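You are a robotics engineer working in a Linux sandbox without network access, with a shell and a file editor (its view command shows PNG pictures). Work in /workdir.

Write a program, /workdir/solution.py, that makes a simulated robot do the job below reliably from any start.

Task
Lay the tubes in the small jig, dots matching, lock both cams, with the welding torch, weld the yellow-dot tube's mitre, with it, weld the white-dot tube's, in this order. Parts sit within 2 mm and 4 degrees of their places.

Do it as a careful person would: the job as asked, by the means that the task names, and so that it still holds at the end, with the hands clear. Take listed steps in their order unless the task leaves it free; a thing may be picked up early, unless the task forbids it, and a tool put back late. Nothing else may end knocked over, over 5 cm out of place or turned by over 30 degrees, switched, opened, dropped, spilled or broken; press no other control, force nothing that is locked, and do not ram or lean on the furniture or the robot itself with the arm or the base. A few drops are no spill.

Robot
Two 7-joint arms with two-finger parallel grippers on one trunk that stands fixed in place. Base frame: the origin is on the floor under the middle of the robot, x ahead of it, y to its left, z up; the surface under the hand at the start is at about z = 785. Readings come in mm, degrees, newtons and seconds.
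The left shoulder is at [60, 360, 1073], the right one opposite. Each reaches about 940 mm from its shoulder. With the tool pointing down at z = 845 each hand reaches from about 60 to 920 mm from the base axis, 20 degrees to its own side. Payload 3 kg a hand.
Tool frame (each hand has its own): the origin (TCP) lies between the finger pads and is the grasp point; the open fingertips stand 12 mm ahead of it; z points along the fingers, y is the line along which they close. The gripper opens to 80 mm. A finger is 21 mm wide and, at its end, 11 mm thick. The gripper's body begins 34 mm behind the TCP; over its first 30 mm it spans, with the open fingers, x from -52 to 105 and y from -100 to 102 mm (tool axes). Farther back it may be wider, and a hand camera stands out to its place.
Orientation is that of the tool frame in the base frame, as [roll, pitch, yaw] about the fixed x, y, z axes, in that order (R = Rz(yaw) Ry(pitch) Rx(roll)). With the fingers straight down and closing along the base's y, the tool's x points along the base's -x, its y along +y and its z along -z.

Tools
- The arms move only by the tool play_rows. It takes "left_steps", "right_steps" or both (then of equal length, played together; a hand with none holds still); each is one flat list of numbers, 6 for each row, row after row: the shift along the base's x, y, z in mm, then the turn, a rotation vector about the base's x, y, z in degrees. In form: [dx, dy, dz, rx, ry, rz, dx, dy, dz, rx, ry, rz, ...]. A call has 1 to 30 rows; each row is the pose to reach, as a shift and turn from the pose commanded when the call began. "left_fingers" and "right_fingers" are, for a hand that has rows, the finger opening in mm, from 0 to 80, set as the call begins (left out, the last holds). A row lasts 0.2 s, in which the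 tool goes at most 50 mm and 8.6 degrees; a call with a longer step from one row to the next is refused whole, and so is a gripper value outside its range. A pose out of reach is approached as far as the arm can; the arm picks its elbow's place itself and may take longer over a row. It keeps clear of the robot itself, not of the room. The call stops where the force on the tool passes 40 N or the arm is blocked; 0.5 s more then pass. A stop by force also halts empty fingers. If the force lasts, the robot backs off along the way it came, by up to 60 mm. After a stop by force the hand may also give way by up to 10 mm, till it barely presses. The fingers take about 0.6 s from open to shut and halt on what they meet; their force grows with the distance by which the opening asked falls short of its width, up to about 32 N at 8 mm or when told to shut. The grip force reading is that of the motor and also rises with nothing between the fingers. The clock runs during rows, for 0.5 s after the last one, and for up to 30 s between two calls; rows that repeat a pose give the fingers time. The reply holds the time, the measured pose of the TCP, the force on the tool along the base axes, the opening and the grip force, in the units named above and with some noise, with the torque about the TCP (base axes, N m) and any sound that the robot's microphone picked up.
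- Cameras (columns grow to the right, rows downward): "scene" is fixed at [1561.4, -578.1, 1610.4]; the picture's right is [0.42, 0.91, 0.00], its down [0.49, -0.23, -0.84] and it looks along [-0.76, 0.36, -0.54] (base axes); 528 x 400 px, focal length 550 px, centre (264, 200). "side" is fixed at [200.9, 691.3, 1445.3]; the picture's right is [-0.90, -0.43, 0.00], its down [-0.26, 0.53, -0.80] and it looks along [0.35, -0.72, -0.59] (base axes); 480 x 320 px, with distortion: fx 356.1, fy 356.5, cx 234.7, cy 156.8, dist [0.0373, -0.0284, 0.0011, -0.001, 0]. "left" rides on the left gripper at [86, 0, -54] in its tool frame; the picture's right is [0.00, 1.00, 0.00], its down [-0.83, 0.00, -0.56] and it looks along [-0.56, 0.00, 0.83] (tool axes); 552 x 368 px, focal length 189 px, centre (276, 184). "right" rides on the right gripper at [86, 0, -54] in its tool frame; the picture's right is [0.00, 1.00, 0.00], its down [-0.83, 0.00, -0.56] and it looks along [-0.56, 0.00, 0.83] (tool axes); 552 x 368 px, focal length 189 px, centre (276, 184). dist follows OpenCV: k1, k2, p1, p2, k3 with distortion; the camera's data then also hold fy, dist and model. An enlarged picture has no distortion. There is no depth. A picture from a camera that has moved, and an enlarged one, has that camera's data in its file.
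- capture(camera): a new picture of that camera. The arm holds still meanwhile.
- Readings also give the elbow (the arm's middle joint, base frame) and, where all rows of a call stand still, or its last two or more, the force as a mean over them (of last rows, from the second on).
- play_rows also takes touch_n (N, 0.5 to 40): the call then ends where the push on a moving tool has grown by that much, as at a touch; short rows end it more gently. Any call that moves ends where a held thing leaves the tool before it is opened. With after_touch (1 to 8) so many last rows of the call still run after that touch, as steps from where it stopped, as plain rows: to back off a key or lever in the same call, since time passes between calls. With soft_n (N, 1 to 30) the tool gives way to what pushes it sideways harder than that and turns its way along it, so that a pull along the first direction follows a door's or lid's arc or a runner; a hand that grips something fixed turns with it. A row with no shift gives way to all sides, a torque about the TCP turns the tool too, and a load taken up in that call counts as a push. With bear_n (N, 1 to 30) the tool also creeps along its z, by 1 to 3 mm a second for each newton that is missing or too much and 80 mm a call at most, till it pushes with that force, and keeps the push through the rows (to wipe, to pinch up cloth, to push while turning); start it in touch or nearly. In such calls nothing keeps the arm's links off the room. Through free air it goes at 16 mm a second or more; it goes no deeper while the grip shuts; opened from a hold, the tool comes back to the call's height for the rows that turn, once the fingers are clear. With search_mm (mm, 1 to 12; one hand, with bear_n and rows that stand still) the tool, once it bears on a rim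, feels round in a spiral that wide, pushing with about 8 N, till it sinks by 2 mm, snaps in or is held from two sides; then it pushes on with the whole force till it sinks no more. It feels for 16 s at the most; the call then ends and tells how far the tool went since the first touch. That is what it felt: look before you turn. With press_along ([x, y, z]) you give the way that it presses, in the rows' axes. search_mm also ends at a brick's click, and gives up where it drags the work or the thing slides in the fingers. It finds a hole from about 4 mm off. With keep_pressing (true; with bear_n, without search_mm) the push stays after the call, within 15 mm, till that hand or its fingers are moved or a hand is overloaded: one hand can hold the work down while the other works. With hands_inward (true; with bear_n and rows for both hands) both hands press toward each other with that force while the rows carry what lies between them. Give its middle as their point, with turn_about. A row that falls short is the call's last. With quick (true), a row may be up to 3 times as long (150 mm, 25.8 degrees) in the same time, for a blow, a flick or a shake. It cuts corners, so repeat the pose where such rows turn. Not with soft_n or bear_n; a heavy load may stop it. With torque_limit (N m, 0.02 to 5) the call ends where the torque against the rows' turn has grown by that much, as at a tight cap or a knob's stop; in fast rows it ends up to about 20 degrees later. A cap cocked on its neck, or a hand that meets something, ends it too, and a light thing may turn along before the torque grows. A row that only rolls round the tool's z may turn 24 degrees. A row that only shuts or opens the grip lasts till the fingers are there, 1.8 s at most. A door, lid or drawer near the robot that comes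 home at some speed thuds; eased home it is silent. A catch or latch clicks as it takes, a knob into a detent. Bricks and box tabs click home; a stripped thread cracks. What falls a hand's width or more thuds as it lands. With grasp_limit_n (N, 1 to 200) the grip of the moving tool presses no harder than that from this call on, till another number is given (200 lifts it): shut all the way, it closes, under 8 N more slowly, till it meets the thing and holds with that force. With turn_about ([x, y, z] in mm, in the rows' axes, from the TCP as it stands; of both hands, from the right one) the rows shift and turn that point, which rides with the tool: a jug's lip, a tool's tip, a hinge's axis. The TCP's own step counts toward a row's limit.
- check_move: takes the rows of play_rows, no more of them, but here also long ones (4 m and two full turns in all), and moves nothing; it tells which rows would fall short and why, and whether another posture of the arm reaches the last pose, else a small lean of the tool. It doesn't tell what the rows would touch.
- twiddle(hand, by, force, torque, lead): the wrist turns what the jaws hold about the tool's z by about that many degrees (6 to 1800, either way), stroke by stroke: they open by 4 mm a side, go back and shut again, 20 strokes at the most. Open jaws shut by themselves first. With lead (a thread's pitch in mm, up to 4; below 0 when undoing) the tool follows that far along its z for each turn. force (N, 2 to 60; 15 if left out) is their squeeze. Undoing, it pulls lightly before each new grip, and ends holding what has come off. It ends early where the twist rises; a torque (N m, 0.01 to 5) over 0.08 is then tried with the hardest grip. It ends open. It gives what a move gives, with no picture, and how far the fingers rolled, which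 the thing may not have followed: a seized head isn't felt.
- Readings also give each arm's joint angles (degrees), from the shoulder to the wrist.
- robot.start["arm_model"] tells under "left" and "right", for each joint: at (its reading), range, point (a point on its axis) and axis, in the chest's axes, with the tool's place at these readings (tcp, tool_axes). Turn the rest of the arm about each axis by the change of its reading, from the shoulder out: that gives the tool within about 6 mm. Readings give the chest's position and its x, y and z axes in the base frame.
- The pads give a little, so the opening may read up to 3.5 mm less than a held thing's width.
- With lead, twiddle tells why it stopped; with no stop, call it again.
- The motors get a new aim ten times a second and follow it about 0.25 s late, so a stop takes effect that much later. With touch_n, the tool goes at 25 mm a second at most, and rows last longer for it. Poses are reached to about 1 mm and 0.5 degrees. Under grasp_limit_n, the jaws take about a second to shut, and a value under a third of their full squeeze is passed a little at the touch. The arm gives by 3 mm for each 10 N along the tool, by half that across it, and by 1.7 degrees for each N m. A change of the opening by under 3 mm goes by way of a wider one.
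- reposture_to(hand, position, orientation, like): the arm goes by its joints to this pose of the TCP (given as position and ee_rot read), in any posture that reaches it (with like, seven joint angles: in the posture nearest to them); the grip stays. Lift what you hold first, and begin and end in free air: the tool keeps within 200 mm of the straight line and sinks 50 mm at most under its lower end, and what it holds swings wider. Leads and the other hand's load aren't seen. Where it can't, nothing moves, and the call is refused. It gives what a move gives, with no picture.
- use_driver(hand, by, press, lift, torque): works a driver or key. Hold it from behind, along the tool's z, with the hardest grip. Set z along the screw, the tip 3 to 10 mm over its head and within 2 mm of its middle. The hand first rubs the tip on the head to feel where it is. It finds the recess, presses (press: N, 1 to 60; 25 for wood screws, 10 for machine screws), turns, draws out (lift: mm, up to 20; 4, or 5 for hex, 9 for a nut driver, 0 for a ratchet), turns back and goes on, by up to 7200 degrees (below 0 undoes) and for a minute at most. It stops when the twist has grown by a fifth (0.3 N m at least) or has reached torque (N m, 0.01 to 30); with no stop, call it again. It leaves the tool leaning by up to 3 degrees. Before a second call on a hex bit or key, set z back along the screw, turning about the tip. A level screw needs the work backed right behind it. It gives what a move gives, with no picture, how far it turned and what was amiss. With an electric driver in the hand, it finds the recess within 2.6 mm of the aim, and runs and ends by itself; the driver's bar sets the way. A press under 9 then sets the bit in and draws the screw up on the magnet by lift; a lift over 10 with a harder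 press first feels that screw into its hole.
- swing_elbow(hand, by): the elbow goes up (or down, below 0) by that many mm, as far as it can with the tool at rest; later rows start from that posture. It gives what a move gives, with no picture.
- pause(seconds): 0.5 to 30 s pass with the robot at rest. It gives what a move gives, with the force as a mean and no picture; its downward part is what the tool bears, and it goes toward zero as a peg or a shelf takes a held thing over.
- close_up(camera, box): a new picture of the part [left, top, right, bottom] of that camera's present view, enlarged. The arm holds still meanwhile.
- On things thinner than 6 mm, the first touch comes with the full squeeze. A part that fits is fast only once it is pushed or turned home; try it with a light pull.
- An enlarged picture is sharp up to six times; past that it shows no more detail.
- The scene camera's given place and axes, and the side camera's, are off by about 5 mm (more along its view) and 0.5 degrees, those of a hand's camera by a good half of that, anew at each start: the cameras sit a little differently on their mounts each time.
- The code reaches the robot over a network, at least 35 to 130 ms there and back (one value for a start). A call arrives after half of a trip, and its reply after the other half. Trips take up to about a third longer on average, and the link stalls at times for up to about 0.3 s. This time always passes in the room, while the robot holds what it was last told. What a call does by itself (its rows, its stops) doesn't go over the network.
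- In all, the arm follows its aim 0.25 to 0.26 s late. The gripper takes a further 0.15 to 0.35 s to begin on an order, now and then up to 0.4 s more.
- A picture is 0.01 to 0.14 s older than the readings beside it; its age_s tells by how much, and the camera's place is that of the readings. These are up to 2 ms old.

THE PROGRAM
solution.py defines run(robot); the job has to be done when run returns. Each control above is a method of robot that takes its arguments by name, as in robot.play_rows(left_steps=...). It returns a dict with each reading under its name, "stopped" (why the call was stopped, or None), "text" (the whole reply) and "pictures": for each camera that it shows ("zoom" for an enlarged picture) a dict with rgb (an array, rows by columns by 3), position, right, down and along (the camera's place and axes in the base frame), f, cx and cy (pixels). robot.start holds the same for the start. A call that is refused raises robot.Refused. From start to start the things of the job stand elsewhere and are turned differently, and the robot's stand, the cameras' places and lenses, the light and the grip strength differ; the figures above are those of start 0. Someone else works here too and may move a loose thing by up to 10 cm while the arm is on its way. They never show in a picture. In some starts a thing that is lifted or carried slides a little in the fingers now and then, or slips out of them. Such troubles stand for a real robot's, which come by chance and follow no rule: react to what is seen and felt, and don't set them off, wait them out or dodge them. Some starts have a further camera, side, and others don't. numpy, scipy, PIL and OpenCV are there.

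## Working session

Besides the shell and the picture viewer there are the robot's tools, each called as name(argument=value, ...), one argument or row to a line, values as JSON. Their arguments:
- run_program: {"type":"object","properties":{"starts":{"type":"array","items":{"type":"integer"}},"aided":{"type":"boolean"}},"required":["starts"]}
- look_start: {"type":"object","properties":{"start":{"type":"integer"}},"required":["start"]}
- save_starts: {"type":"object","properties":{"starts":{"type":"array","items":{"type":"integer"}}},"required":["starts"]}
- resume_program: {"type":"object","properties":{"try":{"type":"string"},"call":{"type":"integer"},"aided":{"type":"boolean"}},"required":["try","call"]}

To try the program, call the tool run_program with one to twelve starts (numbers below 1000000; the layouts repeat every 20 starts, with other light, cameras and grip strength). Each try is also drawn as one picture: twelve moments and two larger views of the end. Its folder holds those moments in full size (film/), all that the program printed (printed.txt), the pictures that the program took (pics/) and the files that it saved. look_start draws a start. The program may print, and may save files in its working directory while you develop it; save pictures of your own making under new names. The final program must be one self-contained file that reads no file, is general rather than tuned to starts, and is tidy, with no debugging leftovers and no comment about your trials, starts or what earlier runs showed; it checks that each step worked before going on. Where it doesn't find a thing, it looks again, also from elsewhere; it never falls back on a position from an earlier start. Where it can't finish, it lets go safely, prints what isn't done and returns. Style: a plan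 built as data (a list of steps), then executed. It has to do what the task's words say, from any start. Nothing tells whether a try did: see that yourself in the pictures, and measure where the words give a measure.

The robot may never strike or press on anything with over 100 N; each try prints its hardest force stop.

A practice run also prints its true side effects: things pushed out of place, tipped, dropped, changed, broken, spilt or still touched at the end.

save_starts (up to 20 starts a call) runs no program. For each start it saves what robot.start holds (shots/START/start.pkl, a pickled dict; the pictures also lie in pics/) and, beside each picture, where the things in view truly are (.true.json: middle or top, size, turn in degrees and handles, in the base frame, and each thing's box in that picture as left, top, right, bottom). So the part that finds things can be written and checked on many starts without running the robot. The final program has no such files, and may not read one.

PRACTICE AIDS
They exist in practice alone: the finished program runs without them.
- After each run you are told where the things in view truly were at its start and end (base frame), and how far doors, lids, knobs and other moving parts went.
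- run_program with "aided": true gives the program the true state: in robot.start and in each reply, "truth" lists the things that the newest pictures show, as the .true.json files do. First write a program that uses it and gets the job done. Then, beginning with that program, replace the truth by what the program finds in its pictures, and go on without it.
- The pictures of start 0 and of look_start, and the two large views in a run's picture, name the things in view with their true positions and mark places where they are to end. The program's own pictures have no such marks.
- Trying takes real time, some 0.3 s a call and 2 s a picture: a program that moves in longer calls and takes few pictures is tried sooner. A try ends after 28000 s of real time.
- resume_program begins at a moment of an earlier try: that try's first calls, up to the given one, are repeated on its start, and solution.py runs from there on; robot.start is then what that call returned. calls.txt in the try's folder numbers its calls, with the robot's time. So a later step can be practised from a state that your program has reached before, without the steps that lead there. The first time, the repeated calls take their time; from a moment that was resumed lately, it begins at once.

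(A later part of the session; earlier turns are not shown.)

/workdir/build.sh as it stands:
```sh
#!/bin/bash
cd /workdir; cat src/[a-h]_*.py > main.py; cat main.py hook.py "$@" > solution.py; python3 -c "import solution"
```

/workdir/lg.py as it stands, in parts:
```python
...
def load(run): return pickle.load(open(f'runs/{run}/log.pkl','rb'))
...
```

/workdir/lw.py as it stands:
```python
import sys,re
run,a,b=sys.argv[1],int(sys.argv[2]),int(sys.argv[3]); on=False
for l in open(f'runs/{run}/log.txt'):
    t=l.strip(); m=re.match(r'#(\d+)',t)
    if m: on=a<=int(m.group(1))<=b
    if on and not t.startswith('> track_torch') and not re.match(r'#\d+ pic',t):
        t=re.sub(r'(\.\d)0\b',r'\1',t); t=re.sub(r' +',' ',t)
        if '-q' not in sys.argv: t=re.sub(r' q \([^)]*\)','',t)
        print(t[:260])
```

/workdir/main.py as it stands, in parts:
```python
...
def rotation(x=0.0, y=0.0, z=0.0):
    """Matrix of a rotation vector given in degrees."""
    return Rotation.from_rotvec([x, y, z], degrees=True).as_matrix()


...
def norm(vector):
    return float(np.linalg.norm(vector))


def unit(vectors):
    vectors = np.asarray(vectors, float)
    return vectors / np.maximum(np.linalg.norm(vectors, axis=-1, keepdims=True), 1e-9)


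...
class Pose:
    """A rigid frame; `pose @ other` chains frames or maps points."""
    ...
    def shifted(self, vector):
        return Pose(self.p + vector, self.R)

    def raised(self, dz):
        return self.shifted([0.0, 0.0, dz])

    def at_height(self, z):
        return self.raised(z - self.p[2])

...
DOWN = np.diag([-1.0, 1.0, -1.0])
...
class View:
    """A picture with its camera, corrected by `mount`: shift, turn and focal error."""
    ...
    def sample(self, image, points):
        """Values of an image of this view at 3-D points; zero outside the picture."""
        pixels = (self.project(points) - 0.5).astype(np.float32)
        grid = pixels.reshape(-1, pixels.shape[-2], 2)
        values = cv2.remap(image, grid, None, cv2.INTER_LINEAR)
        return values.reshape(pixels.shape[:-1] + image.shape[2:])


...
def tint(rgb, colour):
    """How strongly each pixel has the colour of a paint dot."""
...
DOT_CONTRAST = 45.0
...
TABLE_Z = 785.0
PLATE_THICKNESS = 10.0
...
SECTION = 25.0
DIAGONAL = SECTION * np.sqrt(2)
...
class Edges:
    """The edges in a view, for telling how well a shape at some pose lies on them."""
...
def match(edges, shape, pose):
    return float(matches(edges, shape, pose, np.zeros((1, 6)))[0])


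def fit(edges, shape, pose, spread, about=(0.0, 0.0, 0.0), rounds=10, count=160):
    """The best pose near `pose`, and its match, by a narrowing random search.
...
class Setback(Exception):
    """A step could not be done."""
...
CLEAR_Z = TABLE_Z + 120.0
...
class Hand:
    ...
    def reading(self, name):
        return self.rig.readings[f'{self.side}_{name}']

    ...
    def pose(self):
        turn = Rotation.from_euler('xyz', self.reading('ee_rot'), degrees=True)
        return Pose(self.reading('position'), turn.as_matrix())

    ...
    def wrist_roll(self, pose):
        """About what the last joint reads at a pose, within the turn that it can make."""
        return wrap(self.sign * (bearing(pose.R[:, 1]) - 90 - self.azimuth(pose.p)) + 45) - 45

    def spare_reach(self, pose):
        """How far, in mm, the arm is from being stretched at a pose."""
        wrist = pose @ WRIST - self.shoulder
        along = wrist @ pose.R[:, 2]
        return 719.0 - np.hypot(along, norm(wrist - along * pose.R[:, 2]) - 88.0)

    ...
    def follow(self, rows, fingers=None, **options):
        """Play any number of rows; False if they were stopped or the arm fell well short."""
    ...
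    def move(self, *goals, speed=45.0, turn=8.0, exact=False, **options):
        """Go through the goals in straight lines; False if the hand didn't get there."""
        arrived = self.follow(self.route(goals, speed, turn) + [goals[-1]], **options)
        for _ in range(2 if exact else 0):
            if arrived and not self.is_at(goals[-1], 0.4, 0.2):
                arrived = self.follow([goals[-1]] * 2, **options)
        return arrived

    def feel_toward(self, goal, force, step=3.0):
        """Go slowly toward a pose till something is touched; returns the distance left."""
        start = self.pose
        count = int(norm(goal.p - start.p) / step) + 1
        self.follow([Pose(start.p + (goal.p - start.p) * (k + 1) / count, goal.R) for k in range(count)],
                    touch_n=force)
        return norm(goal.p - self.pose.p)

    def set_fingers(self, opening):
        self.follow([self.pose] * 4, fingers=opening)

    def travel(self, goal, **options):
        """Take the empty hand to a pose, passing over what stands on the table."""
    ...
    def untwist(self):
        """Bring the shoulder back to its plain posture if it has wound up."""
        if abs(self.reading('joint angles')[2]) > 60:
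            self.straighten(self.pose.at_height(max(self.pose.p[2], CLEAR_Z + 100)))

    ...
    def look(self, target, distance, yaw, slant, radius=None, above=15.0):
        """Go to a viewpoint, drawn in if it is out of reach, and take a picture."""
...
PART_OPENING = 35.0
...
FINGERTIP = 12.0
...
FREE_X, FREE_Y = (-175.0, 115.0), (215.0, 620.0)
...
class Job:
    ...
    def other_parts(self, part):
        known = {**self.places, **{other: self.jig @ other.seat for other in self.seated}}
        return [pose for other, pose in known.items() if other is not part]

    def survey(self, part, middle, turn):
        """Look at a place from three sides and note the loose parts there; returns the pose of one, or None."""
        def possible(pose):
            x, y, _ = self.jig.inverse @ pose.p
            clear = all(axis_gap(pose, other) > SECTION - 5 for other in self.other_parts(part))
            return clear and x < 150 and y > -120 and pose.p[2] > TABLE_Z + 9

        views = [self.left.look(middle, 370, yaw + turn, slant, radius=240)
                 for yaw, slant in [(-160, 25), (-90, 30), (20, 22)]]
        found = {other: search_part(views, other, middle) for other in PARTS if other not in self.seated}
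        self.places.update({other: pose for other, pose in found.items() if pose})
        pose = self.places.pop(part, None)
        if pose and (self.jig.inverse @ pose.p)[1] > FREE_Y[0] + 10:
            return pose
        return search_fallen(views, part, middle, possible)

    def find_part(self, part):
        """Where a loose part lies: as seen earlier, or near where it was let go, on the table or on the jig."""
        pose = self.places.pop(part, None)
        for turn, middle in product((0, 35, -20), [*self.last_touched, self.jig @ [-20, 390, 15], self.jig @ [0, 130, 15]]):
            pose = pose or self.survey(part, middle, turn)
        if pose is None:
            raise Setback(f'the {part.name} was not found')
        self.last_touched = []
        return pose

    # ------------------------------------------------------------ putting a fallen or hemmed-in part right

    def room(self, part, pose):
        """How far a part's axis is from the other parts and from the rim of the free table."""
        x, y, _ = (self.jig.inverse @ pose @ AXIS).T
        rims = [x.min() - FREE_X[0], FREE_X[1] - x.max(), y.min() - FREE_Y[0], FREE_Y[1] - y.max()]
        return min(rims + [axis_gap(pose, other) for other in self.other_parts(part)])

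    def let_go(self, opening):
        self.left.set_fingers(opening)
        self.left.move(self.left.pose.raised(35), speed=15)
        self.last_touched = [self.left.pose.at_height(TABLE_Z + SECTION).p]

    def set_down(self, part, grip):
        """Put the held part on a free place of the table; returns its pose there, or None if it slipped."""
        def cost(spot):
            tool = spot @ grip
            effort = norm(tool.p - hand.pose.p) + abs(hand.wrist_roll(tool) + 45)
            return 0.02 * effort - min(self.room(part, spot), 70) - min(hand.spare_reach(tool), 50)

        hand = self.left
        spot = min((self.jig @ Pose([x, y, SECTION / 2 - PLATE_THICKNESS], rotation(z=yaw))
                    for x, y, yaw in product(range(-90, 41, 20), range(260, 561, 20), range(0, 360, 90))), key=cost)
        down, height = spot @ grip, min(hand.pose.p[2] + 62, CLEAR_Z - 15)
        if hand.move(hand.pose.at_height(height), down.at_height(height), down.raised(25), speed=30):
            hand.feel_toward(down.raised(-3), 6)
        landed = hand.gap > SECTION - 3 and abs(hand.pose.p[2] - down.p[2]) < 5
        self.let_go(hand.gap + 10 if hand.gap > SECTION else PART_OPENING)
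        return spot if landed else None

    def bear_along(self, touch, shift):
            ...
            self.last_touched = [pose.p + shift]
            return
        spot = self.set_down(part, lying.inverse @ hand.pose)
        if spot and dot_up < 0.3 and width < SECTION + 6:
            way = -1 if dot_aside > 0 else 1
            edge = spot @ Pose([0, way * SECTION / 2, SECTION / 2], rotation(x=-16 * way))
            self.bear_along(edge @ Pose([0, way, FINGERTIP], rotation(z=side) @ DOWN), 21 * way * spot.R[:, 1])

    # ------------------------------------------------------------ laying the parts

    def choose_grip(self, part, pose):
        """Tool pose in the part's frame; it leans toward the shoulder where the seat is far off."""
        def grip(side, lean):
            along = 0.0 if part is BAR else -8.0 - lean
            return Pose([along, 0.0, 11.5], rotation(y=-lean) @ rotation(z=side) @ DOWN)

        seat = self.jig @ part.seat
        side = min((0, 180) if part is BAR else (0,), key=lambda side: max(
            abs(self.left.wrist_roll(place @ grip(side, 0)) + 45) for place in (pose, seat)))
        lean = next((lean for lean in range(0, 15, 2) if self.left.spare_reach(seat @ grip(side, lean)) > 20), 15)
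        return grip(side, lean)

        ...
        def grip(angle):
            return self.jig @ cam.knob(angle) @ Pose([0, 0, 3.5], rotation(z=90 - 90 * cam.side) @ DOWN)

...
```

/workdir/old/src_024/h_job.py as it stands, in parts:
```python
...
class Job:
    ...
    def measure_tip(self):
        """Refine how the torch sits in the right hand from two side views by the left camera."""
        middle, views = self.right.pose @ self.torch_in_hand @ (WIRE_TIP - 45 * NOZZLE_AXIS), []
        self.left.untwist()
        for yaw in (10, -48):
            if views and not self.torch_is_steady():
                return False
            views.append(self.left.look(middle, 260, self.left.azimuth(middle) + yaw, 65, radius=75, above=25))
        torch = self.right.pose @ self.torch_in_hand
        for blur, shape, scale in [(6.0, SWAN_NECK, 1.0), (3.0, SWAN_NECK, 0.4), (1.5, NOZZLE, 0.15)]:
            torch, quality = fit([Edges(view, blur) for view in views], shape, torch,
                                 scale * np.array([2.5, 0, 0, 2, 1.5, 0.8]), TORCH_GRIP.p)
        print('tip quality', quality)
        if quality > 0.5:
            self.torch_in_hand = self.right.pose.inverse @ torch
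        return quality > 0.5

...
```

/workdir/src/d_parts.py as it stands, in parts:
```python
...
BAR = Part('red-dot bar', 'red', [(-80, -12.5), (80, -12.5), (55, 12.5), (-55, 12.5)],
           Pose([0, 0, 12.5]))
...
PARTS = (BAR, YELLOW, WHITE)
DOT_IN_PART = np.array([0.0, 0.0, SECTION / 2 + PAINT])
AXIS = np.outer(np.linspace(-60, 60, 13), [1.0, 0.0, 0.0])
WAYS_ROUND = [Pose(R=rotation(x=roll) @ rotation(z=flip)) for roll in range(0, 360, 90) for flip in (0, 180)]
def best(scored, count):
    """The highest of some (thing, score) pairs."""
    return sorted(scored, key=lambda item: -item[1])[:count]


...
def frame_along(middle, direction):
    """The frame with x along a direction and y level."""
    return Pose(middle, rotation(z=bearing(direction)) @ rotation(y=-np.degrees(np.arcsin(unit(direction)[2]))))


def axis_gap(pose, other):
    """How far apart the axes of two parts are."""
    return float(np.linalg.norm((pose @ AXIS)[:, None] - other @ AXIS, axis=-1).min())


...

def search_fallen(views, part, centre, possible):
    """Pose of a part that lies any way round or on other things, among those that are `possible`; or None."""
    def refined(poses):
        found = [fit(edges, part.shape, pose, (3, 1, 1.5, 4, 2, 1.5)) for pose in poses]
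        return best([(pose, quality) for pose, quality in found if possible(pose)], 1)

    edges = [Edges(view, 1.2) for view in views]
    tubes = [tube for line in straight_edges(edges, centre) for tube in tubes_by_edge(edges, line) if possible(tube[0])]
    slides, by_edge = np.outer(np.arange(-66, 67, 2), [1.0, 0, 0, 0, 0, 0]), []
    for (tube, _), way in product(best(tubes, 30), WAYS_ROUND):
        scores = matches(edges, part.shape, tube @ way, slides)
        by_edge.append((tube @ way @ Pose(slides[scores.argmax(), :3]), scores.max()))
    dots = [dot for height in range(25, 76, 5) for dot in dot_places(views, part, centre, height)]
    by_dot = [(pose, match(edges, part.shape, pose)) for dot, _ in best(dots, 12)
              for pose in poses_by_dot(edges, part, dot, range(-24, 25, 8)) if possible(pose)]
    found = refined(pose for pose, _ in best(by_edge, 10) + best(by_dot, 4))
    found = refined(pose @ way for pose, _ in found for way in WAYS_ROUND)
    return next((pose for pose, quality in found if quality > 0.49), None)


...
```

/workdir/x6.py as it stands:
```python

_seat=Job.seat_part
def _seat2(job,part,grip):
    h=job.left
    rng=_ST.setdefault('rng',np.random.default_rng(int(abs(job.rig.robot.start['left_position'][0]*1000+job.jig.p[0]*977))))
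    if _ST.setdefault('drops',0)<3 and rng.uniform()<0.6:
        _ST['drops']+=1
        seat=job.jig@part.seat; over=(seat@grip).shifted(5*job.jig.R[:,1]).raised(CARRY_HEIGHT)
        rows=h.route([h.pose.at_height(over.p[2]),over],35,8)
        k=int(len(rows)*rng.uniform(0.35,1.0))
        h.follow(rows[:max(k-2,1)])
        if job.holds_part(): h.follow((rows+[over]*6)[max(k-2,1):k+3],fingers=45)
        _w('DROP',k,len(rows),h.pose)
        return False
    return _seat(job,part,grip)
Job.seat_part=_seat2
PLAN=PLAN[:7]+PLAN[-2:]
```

View /workdir/runs/032_start23/film.png

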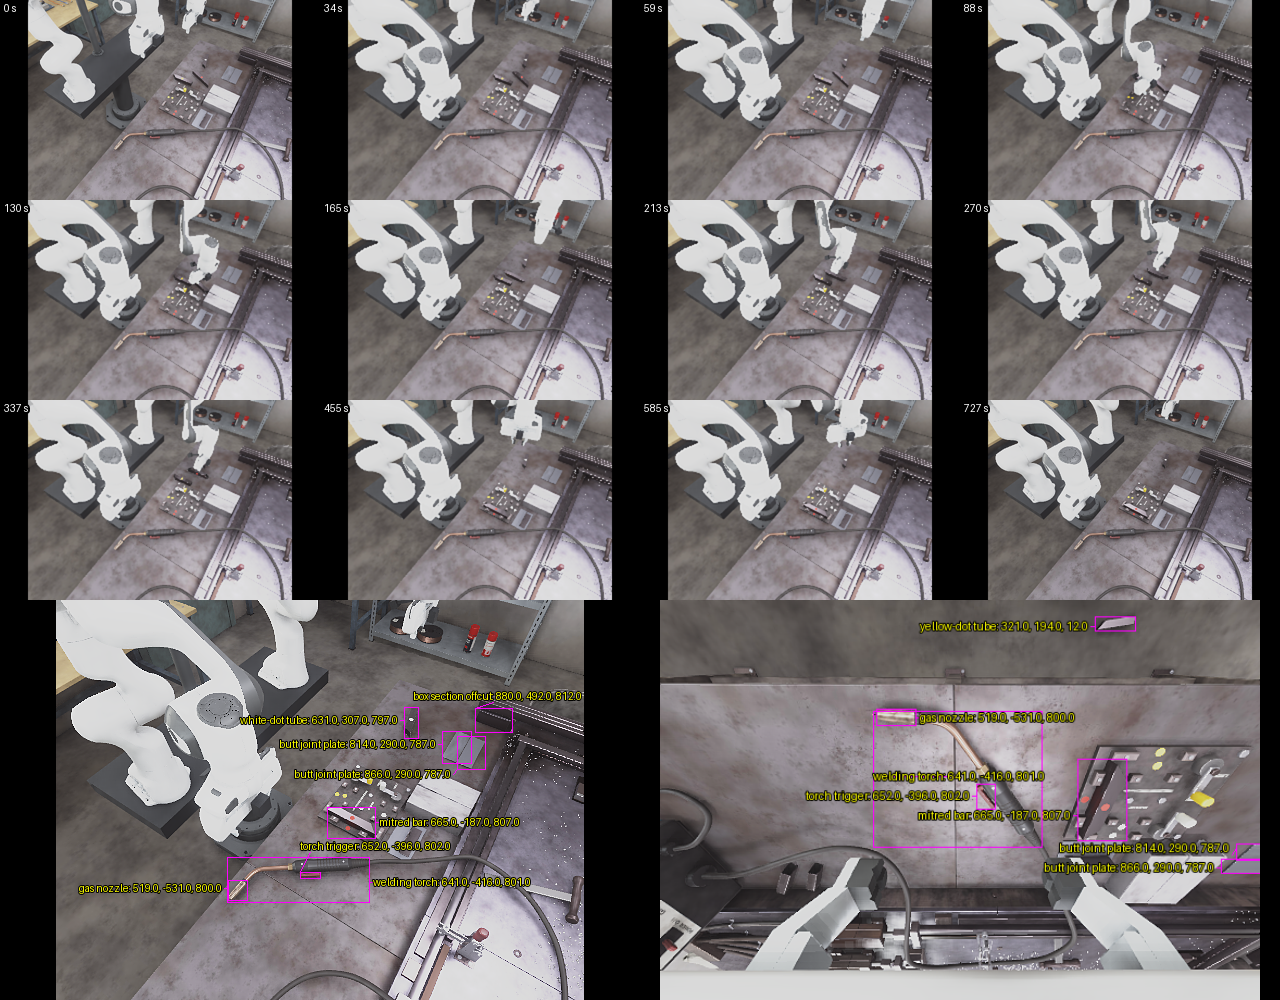

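```bash
cd /workdir && cat src/b_dots.py src/f_jig.py src/e_torch.py; cat t26.py
```

```text
def plane_grid(centre, half_x, half_y, step):
    """Points of a level patch; rows run along x and columns along y."""
    xs = np.arange(-half_x, half_x + step / 2, step)
    ys = np.arange(-half_y, half_y + step / 2, step)
    return np.stack(np.meshgrid(xs, ys, [0.0], indexing='ij'), -1)[:, :, 0] + centre


def tint(rgb, colour):
    """How strongly each pixel has the colour of a paint dot."""
    r, g, b = np.moveaxis(rgb.astype(np.float32), -1, 0)
    if colour == 'red':
        return r - np.maximum(g, b)
    if colour == 'yellow':
        return np.minimum(r, g) - b
    return 2 * np.minimum(np.minimum(r, g), b) - np.maximum(np.maximum(r, g), b)


DOT_RADIUS = 7.0
DOT_CONTRAST = 45.0


def dot_map(view, colour, grid, step):
    """From 0 to 1: how much each place of a level grid stands out from all sides like a dot."""
    patch = tint(view.sample(view.rgb, grid), colour)
    ring = np.radians(np.arange(0, 360, 45))

    def around(radius):
        shifts = np.c_[np.cos(ring), np.sin(ring)] * radius / step
        return [cv2.warpAffine(patch, np.float32([[1, 0, dx], [0, 1, dy]]), patch.shape[::-1],
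                               borderValue=255) for dx, dy in shifts]

    patch = cv2.GaussianBlur(patch, (0, 0), 1.0 / step)
    inner, outer = np.sort(around(DOT_RADIUS - 3), 0), np.sort(around(DOT_RADIUS + 3), 0)
    return np.clip((inner[1] - outer[-2]) / DOT_CONTRAST, 0, 1)


def dot_centre(view, colour, guess, reach=8.0):
    """Middle of a whole, round dot near `guess`, at that height; None if there is none."""
    step = 0.5
    grid = plane_grid(guess, reach + 12, reach + 12, step)
    strength = cv2.GaussianBlur(dot_map(view, colour, grid, step), (0, 0), 1.5 / step)
    strength[np.linalg.norm(grid - guess, axis=-1) > reach] = 0
    peak = np.unravel_index(strength.argmax(), strength.shape)
    if strength[peak] < 0.15:
        return None
    centre, angles = grid[peak], np.radians(np.arange(0, 360, 10))
    spokes = np.c_[np.cos(angles), np.sin(angles), 0 * angles]
    radii = np.arange(3.0, 11.01, 0.25)
    image = cv2.GaussianBlur(tint(view.rgb, colour), (0, 0), 0.6)
    for _ in range(3):
        profiles = view.sample(image, centre + spokes[:, None] * radii[:, None])
        fall = np.maximum(profiles[:, :-1] - profiles[:, 1:], 0) ** 3 + 1e-6
        rim = fall @ (radii[1:] - 0.125) / fall.sum(1)
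        circle = least_squares(lambda c: spokes[:, :2] @ c[:2] + c[2] - rim, [0, 0, DOT_RADIUS],
                               loss='cauchy', f_scale=0.3)
        centre = centre + [*circle.x[:2], 0]
    round_enough = np.mean(np.abs(circle.fun) < 0.6) > 0.8 and abs(circle.x[2] - DOT_RADIUS) < 1.0
    return centre if round_enough else None


# ---------------------------------------------------------------- the jig

# The jig's frame: the origin is the inner red dot on the plate's top, y points to the cams.
TABLE_Z = 785.0
PLATE_THICKNESS = 10.0
PAINT = 0.6
JIG_DOTS = [('red', (0.0, 0.0, PAINT)), ('red', (0.0, -22.6, PAINT)),
            ('yellow', (-67.9, 76.0, PAINT)), ('yellow', (-91.6, 68.0, PAINT)),
            ('white', (67.9, 76.0, PAINT)), ('white', (91.6, 68.0, PAINT))]


def search_jig(view, centre, half_x, half_y):
    """Rough pose of the jig, from the pattern of its six dots; None if it isn't seen."""
    step = 2.0
    grid = plane_grid([centre[0], centre[1], TABLE_Z + PLATE_THICKNESS], half_x, half_y, step)
    maps = {colour: cv2.GaussianBlur(cv2.dilate(dot_map(view, colour, grid, step), None), (0, 0), 1)
            for colour in ('red', 'yellow', 'white')}
    most, found = 2.4, None
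    for yaw in np.arange(-30, 31, 1.5):
        votes = 0
        for colour, place in JIG_DOTS:
            dx, dy, _ = rotation(z=yaw) @ place / step
            votes = votes + cv2.warpAffine(maps[colour], np.float32([[1, 0, -dy], [0, 1, -dx]]),
                                           grid.shape[1::-1])
        if votes.max() > most:
            most = votes.max()
            found = Pose(grid[np.unravel_index(votes.argmax(), votes.shape)], rotation(z=yaw))
    return found


def calibrate(pictures, jig):
    """Fit a hand camera's mount and the jig's pose to the dots in several pictures.

    Returns (mount, jig), or None if too few dots were seen or they disagree."""
    def unpack(x):
        return x[:7], Pose(x[7:10], rotation(z=x[10]))

    def misfit(x, sightings):
        mount, pose = unpack(x)
        views = [View(picture, mount) for picture in pictures]
        errors = [(views[i].project(pose @ place) - pixel) / 0.25 for i, place, pixel in sightings]
        expected = np.r_[mount / [3, 3, 4, 0.4, 0.4, 0.4, 0.5], (x[9] - TABLE_Z - PLATE_THICKNESS) / 2]
        return np.concatenate(errors + [expected])

    x = np.r_[np.zeros(7), jig.p, jig.yaw]
    for reach in (12.0, 4.0):
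        mount, jig = unpack(x)
        sightings = []
        for i, picture in enumerate(pictures):
            view = View(picture, mount)
            for colour, place in JIG_DOTS:
                seen = dot_centre(view, colour, jig @ place, reach)
                if seen is not None:
                    sightings.append((i, place, view.project(seen)))
        if len(sightings) < 3 * len(pictures):
            return None
        fit = least_squares(misfit, x, args=(sightings,), loss='soft_l1')
        x = fit.x
    return unpack(x) if np.median(np.abs(fit.fun)) < 2.0 else None


# ---------------------------------------------------------------- cams, cable and beads

class Cam:
    """A cam lever; its angle is 0 when open and 90 when locked."""

    def __init__(self, colour, side):
        self.colour, self.side = colour, side

    def knob(self, angle):
        """Pose of the knob's middle in the jig's frame."""
        lever = Pose([67.5 * self.side, 147.5, 34.5], rotation(z=-angle * self.side))
        return lever @ Pose([-45.0 * self.side, 0, 0])


YELLOW_CAM, WHITE_CAM = Cam('yellow', -1), Cam('white', 1)


def cam_angle(view, jig, cam):
    """The lever's angle and how clearly its knob shows there."""
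    angles, image = np.arange(-10.0, 105.0), tint(view.rgb, cam.colour)
    spokes = np.array([rotation(z=angle)[0] for angle in range(0, 360, 15)])
    tops = np.array([(jig @ cam.knob(angle)).p + [0, 0, 9.5] for angle in angles])[:, None]
    edges = Edges(view, 1.5)
    rim = edges.strengths(tops + 9 * spokes, np.cross(spokes, [0, 0, 1.0]) + 0 * tops).mean(1)
    paint = view.sample(image, tops + 6 * spokes).mean(1)
    clearness = rim * paint / max(paint.max(), 1.0)
    return angles[clearness.argmax()], clearness.max()


def cable_across(view, jig):
    """From 0 to 1: how clearly a long dark band of the cable's width lies over the jig's plate."""
    shade = cv2.GaussianBlur(np.log(view.rgb.astype(np.float32).mean(2) + 10), (0, 0), 0.7)
    clearest = 0.0
    for yaw in range(0, 180, 5):
        grid = jig @ Pose([0, 85, 30], rotation(z=yaw)) @ plane_grid([0, 0, 0], 190, 190, 1.5)
        patch = cv2.blur(view.sample(shade, grid), (1, 7))
        rise = np.roll(patch, -1, 1) - np.roll(patch, 1, 1)
        sides = [cv2.dilate(np.roll(sign * rise, -5 * sign, 1), np.ones((1, 3))) for sign in (1, -1)]
        uneven = cv2.dilate(np.abs(np.roll(patch, -2, 0) - np.roll(patch, 2, 0)), np.ones((1, 5)))
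        band = cv2.blur(np.clip((np.minimum(*sides) - 2 * uneven) / 0.15, 0, 1), (1, 50))
        local = jig.inverse @ grid
        on_plate = (np.abs(local[..., 0]) < 90) & (np.abs(local[..., 1] - 70) < 100)
        clearest = max(clearest, band[on_plate].max())
    return clearest


def bead_shows(view, seam):
    """For points a millimetre apart along a seam: whether both flanks of a full bead run beside each."""
    ahead = unit(seam[-1] - seam[0])
    aside = np.outer([-1, 1], np.arange(3.3, 5.6, 0.25))[..., None] * np.cross([0, 0, 1.0], ahead)
    points = seam[:, None, None] + aside
    flanks = Edges(view, 1.5).strengths(points, ahead + 0 * points).max(2)
    return cv2.morphologyEx(flanks, cv2.MORPH_CLOSE, np.ones((3, 1))).min(1) > 0.3


# ---------------------------------------------------------------- the torch

class Rods:
    """Round bodies, each a chain of (x, y, radius) in the plane z = 0, with rims that show as edges."""

    def __init__(self, chains, rims=(), spacing=3.0):
        rows = []
        for chain in chains:
            for start, end in zip(np.array(chain[:-1]), np.array(chain[1:])):
                length = norm(end[:2] - start[:2])
                count = max(1, round(length / spacing))
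                rows += [np.r_[start + (end - start) * (k + 0.5) / count, (end - start) / length]
                         for k in range(count)]
        x, y, self.radii, dx, dy, self.tapers = np.array(rows).T
        self.centres, self.axes = np.c_[x, y, 0 * x], np.c_[dx, dy, 0 * x]
        rows = []
        for (x, y, radius), facing in rims:
            axis = np.r_[facing, 0.0]
            for angle in range(0, 360, 20):
                spoke = rotation(*(unit(axis) * angle))[:, 2]
                rows.append(([x, y, 0] + radius * spoke, np.cross(unit(axis), spoke), spoke, axis))
        self.rims = np.moveaxis(np.array(rows), 1, 0)

    def outline(self, eye):
        """Points and directions of the silhouette and the rims as they show from `eye`."""
        sight = eye - self.centres
        side = np.cross(self.axes, sight)
        offside = np.linalg.norm(side, axis=1, keepdims=True)
        toward = np.cross(side, self.axes) / offside
        lean = np.clip((self.radii + self.tapers * (sight * self.axes).sum(1))[:, None] / offside, -1, 1)
        normals = [lean * toward + sign * np.sqrt(1 - lean ** 2) * side / offside for sign in (1, -1)]
        points, tangents, spokes, ends = self.rims
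        sight = unit(eye - points)
        shown = np.maximum((sight * spokes).sum(1), (sight * ends).sum(1)) > 0.1
        return (np.vstack([self.centres + n * self.radii[:, None] for n in normals] + [points[shown]]),
                np.vstack([self.axes + n * self.tapers[:, None] for n in normals] + [tangents[shown]]))


# The torch's frame: the origin is the handle's middle, x points to the cable, y to the trigger.
BEND = 50.0
NOZZLE_AXIS = rotation(z=-BEND) @ [-1.0, 0.0, 0.0]
WIRE_TIP = np.array([-254.6, 84.7, 0.0])
HANDLE_RADIUS = 18.5
SCREW = np.array([-59.7, 0.0, -HANDLE_RADIUS])
SCREW_RADIUS = 2.3


def on_nozzle(behind_tip, radius):
    return (*(WIRE_TIP - behind_tip * NOZZLE_AXIS)[:2], radius)


HANDLE_RODS = [[(-85, 0, 10.5), (-76, 0, 16), (-45, 0, 18), (-25, 0, 16.3), (45, 0, 16.6), (62, 0, 18)],
               [(-62, 26, 4.3), (-16, 26, 4.3)], [(-97, 0, 9.3), (-85, 0, 9.3)]]
HANDLE_RIMS = [((-97, 0, 9.3), (-1, 0)), ((-85, 0, 9.5), (1e-3, 0)), ((-14, 26, 3.5), (1, 0))]
NECK_ROD = ([(-98, 0, 6.8)]
            + [(-166 - 38 * np.sin(a), 38 - 38 * np.cos(a), 6.8) for a in np.radians(np.arange(0, 51, 10))]
            + [on_nozzle(70, 6.8)])
NOZZLE_ROD = [on_nozzle(63, 9.5), on_nozzle(26.8, 9.5), on_nozzle(10.8, 7)]
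NOZZLE_RIMS = [(on_nozzle(10.8, 7), NOZZLE_AXIS[:2]), (on_nozzle(64.3, 9.5), 1e-3 * NOZZLE_AXIS[:2])]
HANDLE = Rods(HANDLE_RODS, HANDLE_RIMS)
TORCH = Rods(HANDLE_RODS + [NECK_ROD, NOZZLE_ROD], HANDLE_RIMS + NOZZLE_RIMS)
SWAN_NECK = Rods([NECK_ROD[1:], NOZZLE_ROD], NOZZLE_RIMS)
NOZZLE = Rods([NOZZLE_ROD], NOZZLE_RIMS, spacing=1.5)
TRIGGER_MIDDLE = np.array([-40.0, 25.0, 0.0])


def search_torch(views, centre, half_x, half_y):
    """Pose and match of the torch lying on the table, found by way of its red trigger."""
    step = 2.0
    grid = plane_grid([centre[0], centre[1], TABLE_Z + HANDLE_RADIUS], half_x, half_y, step)
    red = sum(tint(view.sample(view.rgb, grid), 'red') for view in views)
    red = np.maximum(cv2.GaussianBlur(red, (0, 0), 1) - cv2.GaussianBlur(red, (0, 0), 6) - 8, 0)
    coarse, fine = ([Edges(view, blur) for view in views] for blur in (1.8, 1.0))
    found = []
    for index in peaks(cv2.GaussianBlur(red, (0, 0), 6), 8, 15):
        turns = [Pose(grid[index], rotation(z=yaw) @ rotation(x=side)) @ Pose(-TRIGGER_MIDDLE)
                 for yaw in range(0, 360, 3) for side in (0, 180)]
        for pose in sorted(turns, key=lambda pose: -match(coarse, TORCH, pose))[:2]:
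            found.append(fit(coarse, TORCH, pose, (7, 4, 0, 0, 0, 3), rounds=6))
    found = [fit(fine, TORCH, pose, (3, 1.5, 0, 2, 0.3, 1)) for pose, _ in best(found, 3)]
    return max(found, key=lambda item: item[1], default=(None, 0.0))


def find_screw(view):
    """Where the bright screw head on the held torch's dark handle is, from its place and size; or None."""
    grey = view.rgb.mean(2).astype(np.float32)
    shade, found = np.log(grey + 10), []
    for radius in (6.5, 8, 10, 12.5, 15.5, 19):
        blobs = cv2.GaussianBlur(shade, (0, 0), 0.5 * radius) - cv2.GaussianBlur(shade, (0, 0), radius)
        for row, column in np.add(peaks(blobs[40:290, 230:322], 3, 15), [40, 230]):
            reach = int(1.7 * radius)
            dy, dx = np.mgrid[-reach:reach + 1, -reach:reach + 1]
            patch, spread = grey[row + dy, column + dx], np.hypot(dx, dy) / radius
            ring = patch[(spread > 1.35) & (spread < 1.7)]
            dark, bright = np.median(ring), np.median(patch[spread < 0.7])
            cover = np.clip(2 * (patch - dark) / max(bright - dark, 1) - 0.5, 0, 1) * (spread < 1.5)
            if bright < 1.2 * np.percentile(ring, 95) + 5:
                continue
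            offsets = np.c_[dx.ravel(), dy.ravel()]
            moments = np.cov(offsets.T, aweights=cover.ravel() + 1e-9, ddof=0)
            across, down = 2 * np.sqrt(np.diag(moments))
            if 0.5 < down / across < 1.3 and cover.sum() > 0.93 * np.pi * across * down:
                pixel = np.average(offsets, 0, cover.ravel()) + [column + 0.5, row + 0.5]
                ray = view.rays(pixel)
                depth = SCREW_RADIUS * view.f / (across - 0.6) / (ray @ view.pose.R[:, 2])
                found.append((np.log(bright / (dark + 5)) - abs(np.log(across / radius)), view.pose.p + depth * ray))
    return max(found, key=lambda item: item[0], default=(0, None))[1]
from dev import *
import dev,sys
dev.FALLEN_Q=0
NM={'red':'mitred bar','yellow':'yellow-dot tube','white':'white-dot tube'}
def cases(pat):
  for name,D in runs(pat):
    es=[e for e in D['log'] if 'drop:' in e['tag']]
    if es: yield name,es[0]['tag'].split('drop:')[1],[es[k] for k in eval(sys.argv[2])]
  for name,D in runs('028_start6[25]'):
    es=[e for e in D['log'] if 'find_part:white' in e['tag']]
    yield name,'white',es[:3] if name=='62' else es[3:6]
def tpose(t,c): return Pose(t['centre'],rotation(z=t['yaw']+(90 if c=='red' else 0)))
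if __name__=='__main__':
 for name,c,es in cases(sys.argv[1]):
    T={}
    for e in es: T.update(tr(e))
    t=T[NM[c]]; part=[p for p in PARTS if p.colour==c][0]
    known=[tpose(T[NM[k]],k) for k in NM if k!=c and NM[k] in T]
    views=[View(e['pic'],e['mount']) for e in es]; t0=time.time(); E=[Edges(v,1.2) for v in views]
    cen=np.array(t['centre'])+[40,-40,0]
    J=Pose(*es[0]['jig']); ok=lambda K:lambda p: p.p[2]>TABLE_Z+9 and (J.inverse@p.p)[0]<150 and (J.inverse@p.p)[1]>-120 and all(axis_gap(p,k)>20 for k in K)
    P=search_fallen(views,part,cen,ok(known)); dt=time.time()-t0; S=search_part(views,part,cen)
    Q=search_fallen(views,part,cen,ok(known+[P]))
    print(name,c,'%.1fs'%dt,'q %.2f'%match(E,part.shape,P),(P.p-t['centre']).round(1),'tilt %.0f/%.0f'%(np.degrees(np.arccos(P.R[2,2])),t['tilt']),'yaw %.0f/%.0f'%(P.yaw,tpose(t,c).yaw),'| false %.2f'%match(E,part.shape,Q),(Pose(*es[0]['jig']).inverse@Q.p).round(0),'flat',S and (S.p-t['centre']).round(1))
```

```bash
cd /workdir && cp -r src old/src_032 && python3 - <<'E'
import re
p='src/d_parts.py'; s=open(p).read()
s=s.replace('''def search_fallen(views, part, centre, possible):
    """Pose of a part that lies any way round or on other things, among those that are `possible`; or None."""
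    def refined(poses):
        found = [fit(edges, part.shape, pose, (3, 1, 1.5, 4, 2, 1.5)) for pose in poses]
        return best([(pose, quality) for pose, quality in found if possible(pose)], 1)
''','''def dot_shows(views, part, pose):
    """From 0 to 1: how clearly there is paint where a part at some pose has its dot."""
    spokes = np.array([rotation(z=angle)[0] for angle in range(0, 360, 30)])
    rings = pose @ (DOT_IN_PART + np.multiply.outer([3.0, 10.5], spokes))
    shades = [np.median(tint(view.sample(view.rgb, rings), part.colour), 1)
              for view in views if unit(view.pose.p - pose.p) @ pose.R[:, 2] > 0.15]
    return np.clip(max((inner - outer for inner, outer in shades), default=0) / DOT_CONTRAST, 0, 1)


def search_fallen(views, part, centre, possible):
    """Pose of a part that lies any way round or on other things, among those that are `possible`; or None."""
    def refined(poses):
        found = [fit(edges, part.shape, pose, (3, 1, 1.5, 4, 2, 1.5)) for pose in poses]
        return [(pose, quality) for pose, quality in found if possible(pose)]
''')
s=s.replace('''    found = refined(pose @ way for pose, _ in found for way in WAYS_ROUND)
    return next((pose for pose, quality in found if quality > 0.49), None)
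''','''    found = refined(pose @ way for pose, _ in best(found, 1) for way in WAYS_ROUND)
    found = [(pose, quality + 0.06 * dot_shows(views, part, pose)) for pose, quality in found if quality > 0.49]
    return next((pose for pose, _ in best(found, 1)), None)
''')
open(p,'w').write(s)
E
./build.sh; cat dev.py; ls -la runs/032_*/log.pkl
cat > t28.py <<'E'
from dev import *
import dev,sys,pickle
NM={'red':'mitred bar','yellow':'yellow-dot tube','white':'white-dot tube'}
for run in sys.argv[1:]:
    D=pickle.load(open(f'runs/{run}/log.pkl','rb'))
    L=[l.strip() for l in open(f'runs/{run}/log.txt')]
    last=[]
    for l in L:
        m=re.match(r'#\d+ pic (\d+)',l) if (re:=__import__('re')) else 0
        if m: last=(last+[int(m.group(1))])[-3:]
        if l.startswith('> survey:'): c=l.split(':')[1]
        if l.startswith('= search_fallen <'):
            v=[float(x) for x in re.findall(r'-?\d+\.?\d*',l)]
            P=Pose(v[:3],Rotation.from_euler('xyz',v[3:],degrees=True).as_matrix())
            es=[D['log'][k] for k in last]; views=[View(e['pic'],e['mount']) for e in es]; E=[Edges(x,1.2) for x in views]
            part=[p for p in PARTS if p.colour==c][0]
            R=[fit(E,part.shape,P@w,(3,1,1.5,4,2,1.5)) for w in WAYS_ROUND]
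            print(run,c,v[3:],' '.join('%.3f+%.1f'%(q,dot_shows(views,part,p)) for p,q in R))
    del D
E
timeout 550 python3 t28.py 032_start23 032_start1
```

```text
import glob,pickle,time,numpy as np
from lg import sheet
exec(''.join(open(f).read() for f in sorted(glob.glob('/workdir/src/[a-f]_*.py'))))
np.set_printoptions(precision=2,suppress=True,linewidth=200)
def runs(pat): return [(r.split('start')[-1],pickle.load(open(r+'/log.pkl','rb'))) for r in sorted(glob.glob('runs/'+pat))]
def pics(D,pre): return [e for e in D['log'] if e['tag'].startswith(pre)]
def tr(e): return {t['name']:t for t in e['truth'] or []}
def torch_true(T):
    import lib1
    G,R=lib1.torch_truth(T); return Pose(G,R@rotation(z=1.2)@np.diag([1,1,-1.]))
def draw(view,shape,pose,k=1,col=(0,255,0),im=None):
    im=cv2.resize(view.rgb,None,fx=k,fy=k,interpolation=cv2.INTER_CUBIC) if im is None else im
    p,t=shape.outline(pose.inverse@view.pose.p)
    for u in view.project(pose@p)*k:
        if abs(u).max()<5000: cv2.circle(im,(int(u[0]),int(u[1])),0 if k<2 else 1,col,-1)
    return im
def diff(P,Q): D=Q.inverse@P; return np.r_[D.p,rotation_vector(D.R)]
-rw-r--r-- 1 agent agent 32539352 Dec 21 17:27 runs/032_start1/log.pkl
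-rw-r--r-- 1 agent agent 20244643 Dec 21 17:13 runs/032_start10/log.pkl
-rw-r--r-- 1 agent agent 62609451 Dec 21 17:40 runs/032_start13/log.pkl
-rw-r--r-- 1 agent agent 13500035 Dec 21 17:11 runs/032_start14/log.pkl
-rw-r--r-- 1 agent agent 36790462 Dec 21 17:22 runs/032_start23/log.pkl
-rw-r--r-- 1 agent agent 28820403 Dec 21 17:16 runs/032_start46/log.pkl
-rw-r--r-- 1 agent agent 17797691 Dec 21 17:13 runs/032_start62/log.pkl
-rw-r--r-- 1 agent agent 20860064 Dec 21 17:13 runs/032_start65/log.pkl
032_start23 red [-178.3, 0.2, -22.1] 0.656+0.0 0.419+0.0 0.525+0.0 0.312+0.0 0.348+0.0 0.575+0.0 0.310+0.0 0.516+0.0
032_start23 red [-93.5, 0.1, 177.9] 0.647+0.0 0.329+0.0 0.358+0.0 0.285+0.0 0.339+0.6 0.625+0.8 0.319+0.0 0.435+0.0
032_start23 red [178.0, -0.2, -0.9] 0.554+0.0 0.324+0.0 0.424+0.0 0.322+0.0 0.270+0.0 0.484+0.0 0.323+0.0 0.453+0.0
032_start23 red [90.0, -0.0, 2.6] 0.610+0.8 0.455+0.7 0.376+0.0 0.294+0.0 0.455+0.0 0.605+0.0 0.258+0.0 0.321+0.0
032_start1 red [22.5, 4.2, -2.8] 0.650+1.0 0.366+1.0 0.256+0.0 0.474+0.0 0.311+0.0 0.644+0.0 0.425+0.0 0.258+0.0
032_start1 red [-90.5, 0.9, -174.9] 0.731+0.0 0.409+0.0 0.471+0.0 0.361+0.0 0.421+0.2 0.675+0.6 0.395+0.0 0.545+0.0
032_start1 red [-179.1, -0.2, -90.2] 0.661+0.0 0.330+0.0 0.472+0.0 0.312+0.0 0.269+0.0 0.560+0.0 0.312+0.0 0.480+0.0
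032_start1 red [-91.3, -0.1, -90.6] 0.647+1.0 0.320+1.0 0.305+0.0 0.279+0.0 0.324+0.0 0.637+0.0 0.315+0.0 0.352+0.0
032_start1 red [-1.3, 1.5, -10.2] 0.623+1.0 0.364+1.0 0.282+0.0 0.446+0.0 0.309+0.0 0.605+0.0 0.437+0.0 0.282+0.0
```

```bash
cd /workdir && python3 - <<'E'
p='src/d_parts.py'; s=open(p).read()
s=s.replace("quality + 0.06 * dot_shows","quality + 0.15 * dot_shows")
open(p,'w').write(s)
p='src/h_job.py'; s=open(p).read()
a=s.index("    def find_part(self, part):"); b=s.index("    # ------------------------------------------------------------ laying the parts")
s=s[:a]+'''    def find_part(self, part):
        """Where a loose part lies: as seen earlier, or near where it was let go, on the table or on the jig."""
        pose = self.places.pop(part, None)
        middles = [*self.last_touched, self.jig @ [-20, 390, 15], self.jig @ [0, 130, 15]]
        for turn, middle in product((0, 35, -20), middles):
            pose = pose or self.survey(part, middle, turn)
        if pose is None:
            raise Setback(f'the {part.name} was not found')
        self.last_touched = []
        return pose

    # ------------------------------------------------------------ putting a fallen or hemmed-in part right

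    def room(self, part, pose):
        """How far a part's axis is from the other parts and from the rim of the free table."""
        x, y, _ = (self.jig.inverse @ pose @ AXIS).T
        rims = [x.min() - FREE_X[0], FREE_X[1] - x.max(), y.min() - FREE_Y[0], FREE_Y[1] - y.max()]
        return min(rims + [axis_gap(pose, other) for other in self.other_parts(part)])

    def let_go(self, opening):
        self.left.set_fingers(opening)
        self.left.move(self.left.pose.raised(35), speed=15)
        self.last_touched = [self.left.pose.at_height(TABLE_Z + SECTION).p]

    def set_down(self, part, grip):
        """Put the held part on a free place, its y to the open table; returns its pose, or None if it slipped."""
        def cost(spot):
            tool = spot @ grip
            effort = norm(tool.p - hand.pose.p) + hand.wrist_strain(tool)
            return 0.02 * effort - min(self.room(part, spot), 70) - min(hand.spare_reach(tool), 50)

        hand = self.left
        spot = min((self.jig @ Pose([x, y, SECTION / 2 - PLATE_THICKNESS], rotation(z=yaw))
                    for x, y, yaw in product(range(-70, 41, 10), range(260, 561, 20), (0, 90))), key=cost)
        down, height = spot @ grip, min(hand.pose.p[2] + 62, CLEAR_Z - 15)
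        if hand.move(hand.pose.at_height(height), down.at_height(height), down.raised(25), speed=30):
            hand.feel_toward(down.raised(-3), 6)
        landed = hand.gap > SECTION - 3 and abs(hand.pose.p[2] - down.p[2]) < 5
        self.let_go(hand.gap + 10 if hand.gap > SECTION else PART_OPENING)
        return spot if landed else None

    def bear_along(self, touch, shift):
        """Set the shut fingertips on a part and draw them along while they bear down on it."""
        hand = self.left
        hand.move(touch.raised(30))
        hand.set_fingers(0)
        hand.move(touch.raised(6), exact=True)
        if hand.feel_toward(touch.raised(-4), 3, step=1.5) > 1.5:
            hand.follow([hand.pose.shifted(share * shift) for share in np.linspace(-0.1, 1, 22).clip(0)], bear_n=6)
        hand.move(hand.pose.shifted(6 * unit(shift)).raised(40))

    def drag_clear(self, part, pose, touch):
        """Draw a part that can't be gripped toward where it has most room."""
        shift = max((rotation(z=angle) @ [30, 0, 0] for angle in range(0, 360, 30)),
                    key=lambda shift: self.room(part, pose.shifted(shift)))
        self.bear_along(touch, shift)
        self.last_touched = [pose.p + shift]

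    def rearrange(self, part, pose):
        """Take a part to a free place and, if its dot isn't up, tip it over one edge so that the dot rises."""
        hand, lying = self.left, frame_along(pose.p, pose.R[:, 0])
        if lying.R[:, 1] @ pose.R[:, 2] > 0:
            lying = lying @ Pose(R=rotation(z=180))
        _, dot_aside, dot_up = lying.R.T @ pose.R[:, 2]
        width = SECTION * (abs(dot_aside) + abs(dot_up))
        side = min((0, 180), key=lambda side: hand.wrist_strain(Pose(pose.p, rotation(z=lying.yaw + side) @ DOWN)))
        upright = rotation(z=lying.yaw + side) @ DOWN
        hand.untwist()
        for along in (0, 30, -30):
            hold = Pose(lying @ [along, 0, 0], upright).raised(FINGERTIP - 1)
            hand.travel(hold.raised(40), fingers=width + 11)
            if hand.feel_toward(hold, 8, step=5) < 5:
                hand.set_fingers(0)
                if SECTION - 3 < hand.gap < DIAGONAL + 2:
                    break
                hand.set_fingers(width + 11)
        else:
            hand.move(hand.pose.raised(40))
            return self.drag_clear(part, pose, Pose(pose.p, upright).raised(width / 2 + FINGERTIP))
        spot = self.set_down(part, lying.inverse @ hand.pose)
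        if spot and dot_up < 0.3 and width < SECTION + 6:
            edge = spot @ Pose([0, SECTION / 2, SECTION / 2], rotation(x=-16))
            self.bear_along(edge @ Pose([0, 2, FINGERTIP], rotation(z=side) @ DOWN), 30 * spot.R[:, 1])

'''+s[b:]
s=s.replace('''        side = min((0, 180) if part is BAR else (0,), key=lambda side: max(
            abs(self.left.wrist_roll(place @ grip(side, 0)) + 45) for place in (pose, seat)))
''','''        side = min((0, 180) if part is BAR else (0,),
                   key=lambda side: max(self.left.wrist_strain(place @ grip(side, 0)) for place in (pose, seat)))
''')
open(p,'w').write(s)
p='src/g_arms.py'; s=open(p).read()
s=s.replace('''    def spare_reach(self, pose):''','''    def wrist_strain(self, pose):
        """How far, in degrees, the last joint is from the middle of its range at a pose."""
        return abs(self.wrist_roll(pose) + 45)

    def spare_reach(self, pose):''')
open(p,'w').write(s)
E
./build.sh x6.py; awk 'length>120' main.py
```

```text
(no output)
```

```bash
cd /workdir && python3 - <<'E'
p='src/h_job.py'; s=open(p).read()
s=s.replace('''            effort = norm(tool.p - hand.pose.p) + hand.wrist_strain(tool)
            return 0.02 * effort - min(self.room(part, spot), 70) - min(hand.spare_reach(tool), 50)
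''','''            effort = 0.02 * norm(tool.p - hand.pose.p) + 40 * (hand.wrist_strain(tool) / 150) ** 4
            return effort - min(self.room(part, spot), 70) - min(hand.spare_reach(tool), 50)
''')
open(p,'w').write(s)
E
./build.sh x6.py; python3 lw.py 032_start1 180 204 -q | cut -c1-330
```

```text
#180 438.4 play (l 5 (456.3 322.9 843.6) F (-0.2 0.0 -0.4) T [ 0.03 -0.03 0.01] gap 34.5 q (48 4 -40 156 9 20 -91))
< let_go None
< set_down:red <[456.1 321.9 797.3] [ 0. 0. -90.2]>
> bear_along
#181 439.9 play (l 5 (438.9 322.5 850.6) F (0.3 -1.0 0.6) T [-0.05 0.03 0.01] gap 34.5 q (64 2 -64 167 -28 -5 -62))
#182 441.7 play (l 4 (438.9 322.7 850.8) F (-0.5 -0.6 -0.3) T [-0.02 -0.01 0.02] gap 0.0 q (63 2 -64 167 -28 -4 -62))
#183 443.0 play (l 2 (440.5 321.2 828.6) F (-0.4 -0.5 0.0) T [0.02 0.02 0.01] gap 0.0 q (37 8 -36 166 -26 -10 -61))
#184 444.0 play (l 2 (439.0 322.2 826.4) F (0.0 -0.4 -1.5) T [-0.01 -0.02 0.02] gap 0.0 q (34 8 -34 166 -28 -10 -60))
#185 445.0 play (l 2 (439.0 321.9 826.3) F (-0.3 0.3 0.6) T [0.03 0.02 0.03] gap 0.0 q (36 9 -36 166 -27 -10 -62))
#186 446.6 play (l 7 (439.4 321.4 821.7) F (-0.2 -0.9 0.5) T [-0.01 0.03 -0. ] gap 0.0 q (33 10 -33 165 -28 -11 -60)) !! stopped in row 5 (left hand): the force on the tool changed by as much as was asked; the commanded pose now lies on the row's line, as far 
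#187 450.4 play (l 16 (419.4 321.3 818.7) F (-1.8 0.5 5.6) T [-0.06 0.01 0.01] gap 0.0 q (39 10 -38 169 -23 -14 -63))
#188 452.8 play (l 3 (413.7 320.7 859.6) F (-0.7 0.3 -0.2) T [ 0.02 0. -0.01] gap 0.0 q (75 21 -84 155 -103 -23 12))
< bear_along None
< rearrange:red None
> find_part:red
> survey:red
#189 455.1 play (l 20 (436.7 327.3 947.9) F (-0.2 0.2 0.1) T [-0.04 -0.01 0.03] gap 0.0 q (63 4 -64 134 -163 -32 60)) !! left hand out of reach, approached as far as the arm can: row 8 (row 8: joint 5, 6 at its end (1 is at the shoulder); short by 13.0 mm and 
#192 457.3 play (l 7 (436.8 327.1 947.6) F (0.8 1.0 0.7) T [-0.02 -0.01 -0.03] gap 0.0 q (63 4 -64 134 -163 -32 60)) !! left hand out of reach, approached as far as the arm can: row 1 (row 1: joint 5, 6 at its end (1 is at the shoulder); short by 12.0 mm and 2
#195 459.9 play (l 28 (436.5 327.5 949.9) F (-0.7 0.0 0.0) T [-0. -0.01 -0.02] gap 0.0 q (72 4 -74 134 -164 -32 63)) !! left hand out of reach, approached as far as the arm can: row 4 (row 4: joint 5, 6 at its end (1 is at the shoulder); short by 6.0 mm and 5.
= search_part <[445.4 322.3 797.5] [ 0. 0. -89.2]>
true red err [-0.62 0.35 0.5 ] tilt 0/0 q 0.6
= search_part <[461.9 188. 797.5] [ 0. 0. -8.6]>
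true yellow err [-2.07 0.01 0.5 ] tilt 0/0 q 0.67
= search_part <[348.9 309.1 797.5] [ 0. 0. 63.5]>
true white err [-1.09 1.07 0.5 ] tilt 0/0 q 0.7
< survey:red <[445.4 322.3 797.5] [ 0. 0. -89.2]>
< find_part:red <[445.4 322.3 797.5] [ 0. 0. -89.2]>
> lay_from:red
> pick_part:red
> choose_grip:red
< choose_grip:red <[ 0. 0. 11.5] [180. 0. 180.]>
#198 463.8 play (l 3 (436.7 327.7 950.8) F (-0.6 -0.4 0.3) T [-0.02 0.01 -0.02] gap 0.0 q (73 4 -74 134 -164 -32 64)) !! left hand out of reach, approached as far as the arm can: row 1 (row 1: joint 5, 6 at its end (1 is at the shoulder); short by 27.0 mm and 
#199 468.9 repo (l 0 (436.1 327.6 1005.0) F (-0.3 -0.1 1.3) T [ 0.01 0.01 -0.01] gap 0.0 q (-13 -32 19 163 22 36 -114))
#200 471.3 play (l 9 (444.4 321.3 840.0) F (-0.7 0.0 -0.2) T [ 0.02 0.01 -0. ] gap 35.3 q (-25 3 30 158 -4 18 -80))
= sight_part <[445.3 321.2 797.5] [ 0. 0. -89.6]>
#203 473.8 play (l 2 (445.5 321.0 829.3) F (-0.3 0.6 -0.1) T [-0.04 0.01 0.02] gap 35.3 q (-24 5 28 158 -9 17 -77))
#204 474.8 play (l 2 (445.6 321.2 829.4) F (0.1 0.0 0.1) T [0. 0. 0.] gap 35.3 q (-24 5 28 158 -9 17 -77))
```

```bash
cd /workdir && python3 - <<'E'
p='src/h_job.py'; s=open(p).read()
s=s.replace('''        spot = min((self.jig @ Pose([x, y, SECTION / 2 - PLATE_THICKNESS], rotation(z=yaw))
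                    for x, y, yaw in product(range(-70, 41, 10), range(260, 561, 20), (0, 90))), key=cost)
''','''        spot = min((self.jig @ Pose([x, y, SECTION / 2 - PLATE_THICKNESS])
                    for x, y in product(range(-70, 41, 10), range(260, 561, 10))), key=cost)
''')
s=s.replace('''"""Put the held part on a free place, its y to the open table; returns its pose, or None if it slipped."""''','''"""Put the held part on a free place of the table; returns its pose there, or None if it slipped."""''')
s=s.replace('''        side = min((0, 180), key=lambda side: hand.wrist_strain(Pose(pose.p, rotation(z=lying.yaw + side) @ DOWN)))
''','''        side = min((0, 180), key=lambda side: max(hand.wrist_strain(Pose(pose.p, rotation(z=yaw + side) @ DOWN))
                                                  for yaw in (lying.yaw, self.jig.yaw)))
''')
s=s.replace('''        views = [self.left.look(middle, 370, yaw + turn''','''        self.left.untwist()
        views = [self.left.look(middle, 370, yaw + turn''')
open(p,'w').write(s)
p='src/g_arms.py'; s=open(p).read()
s=s.replace('''        """Bring the shoulder back to its plain posture if it has wound up."""
        if abs(self.reading('joint angles')[2]) > 60:''','''        """Bring the arm back to its plain posture if the shoulder or the forearm has wound up."""
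        _, _, shoulder, _, forearm, _, _ = self.reading('joint angles')
        if abs(shoulder) > 60 or abs(forearm) > 100:''')
open(p,'w').write(s)
E
./build.sh x6.py; awk 'length>120' main.py
```

```text
(no output)
```

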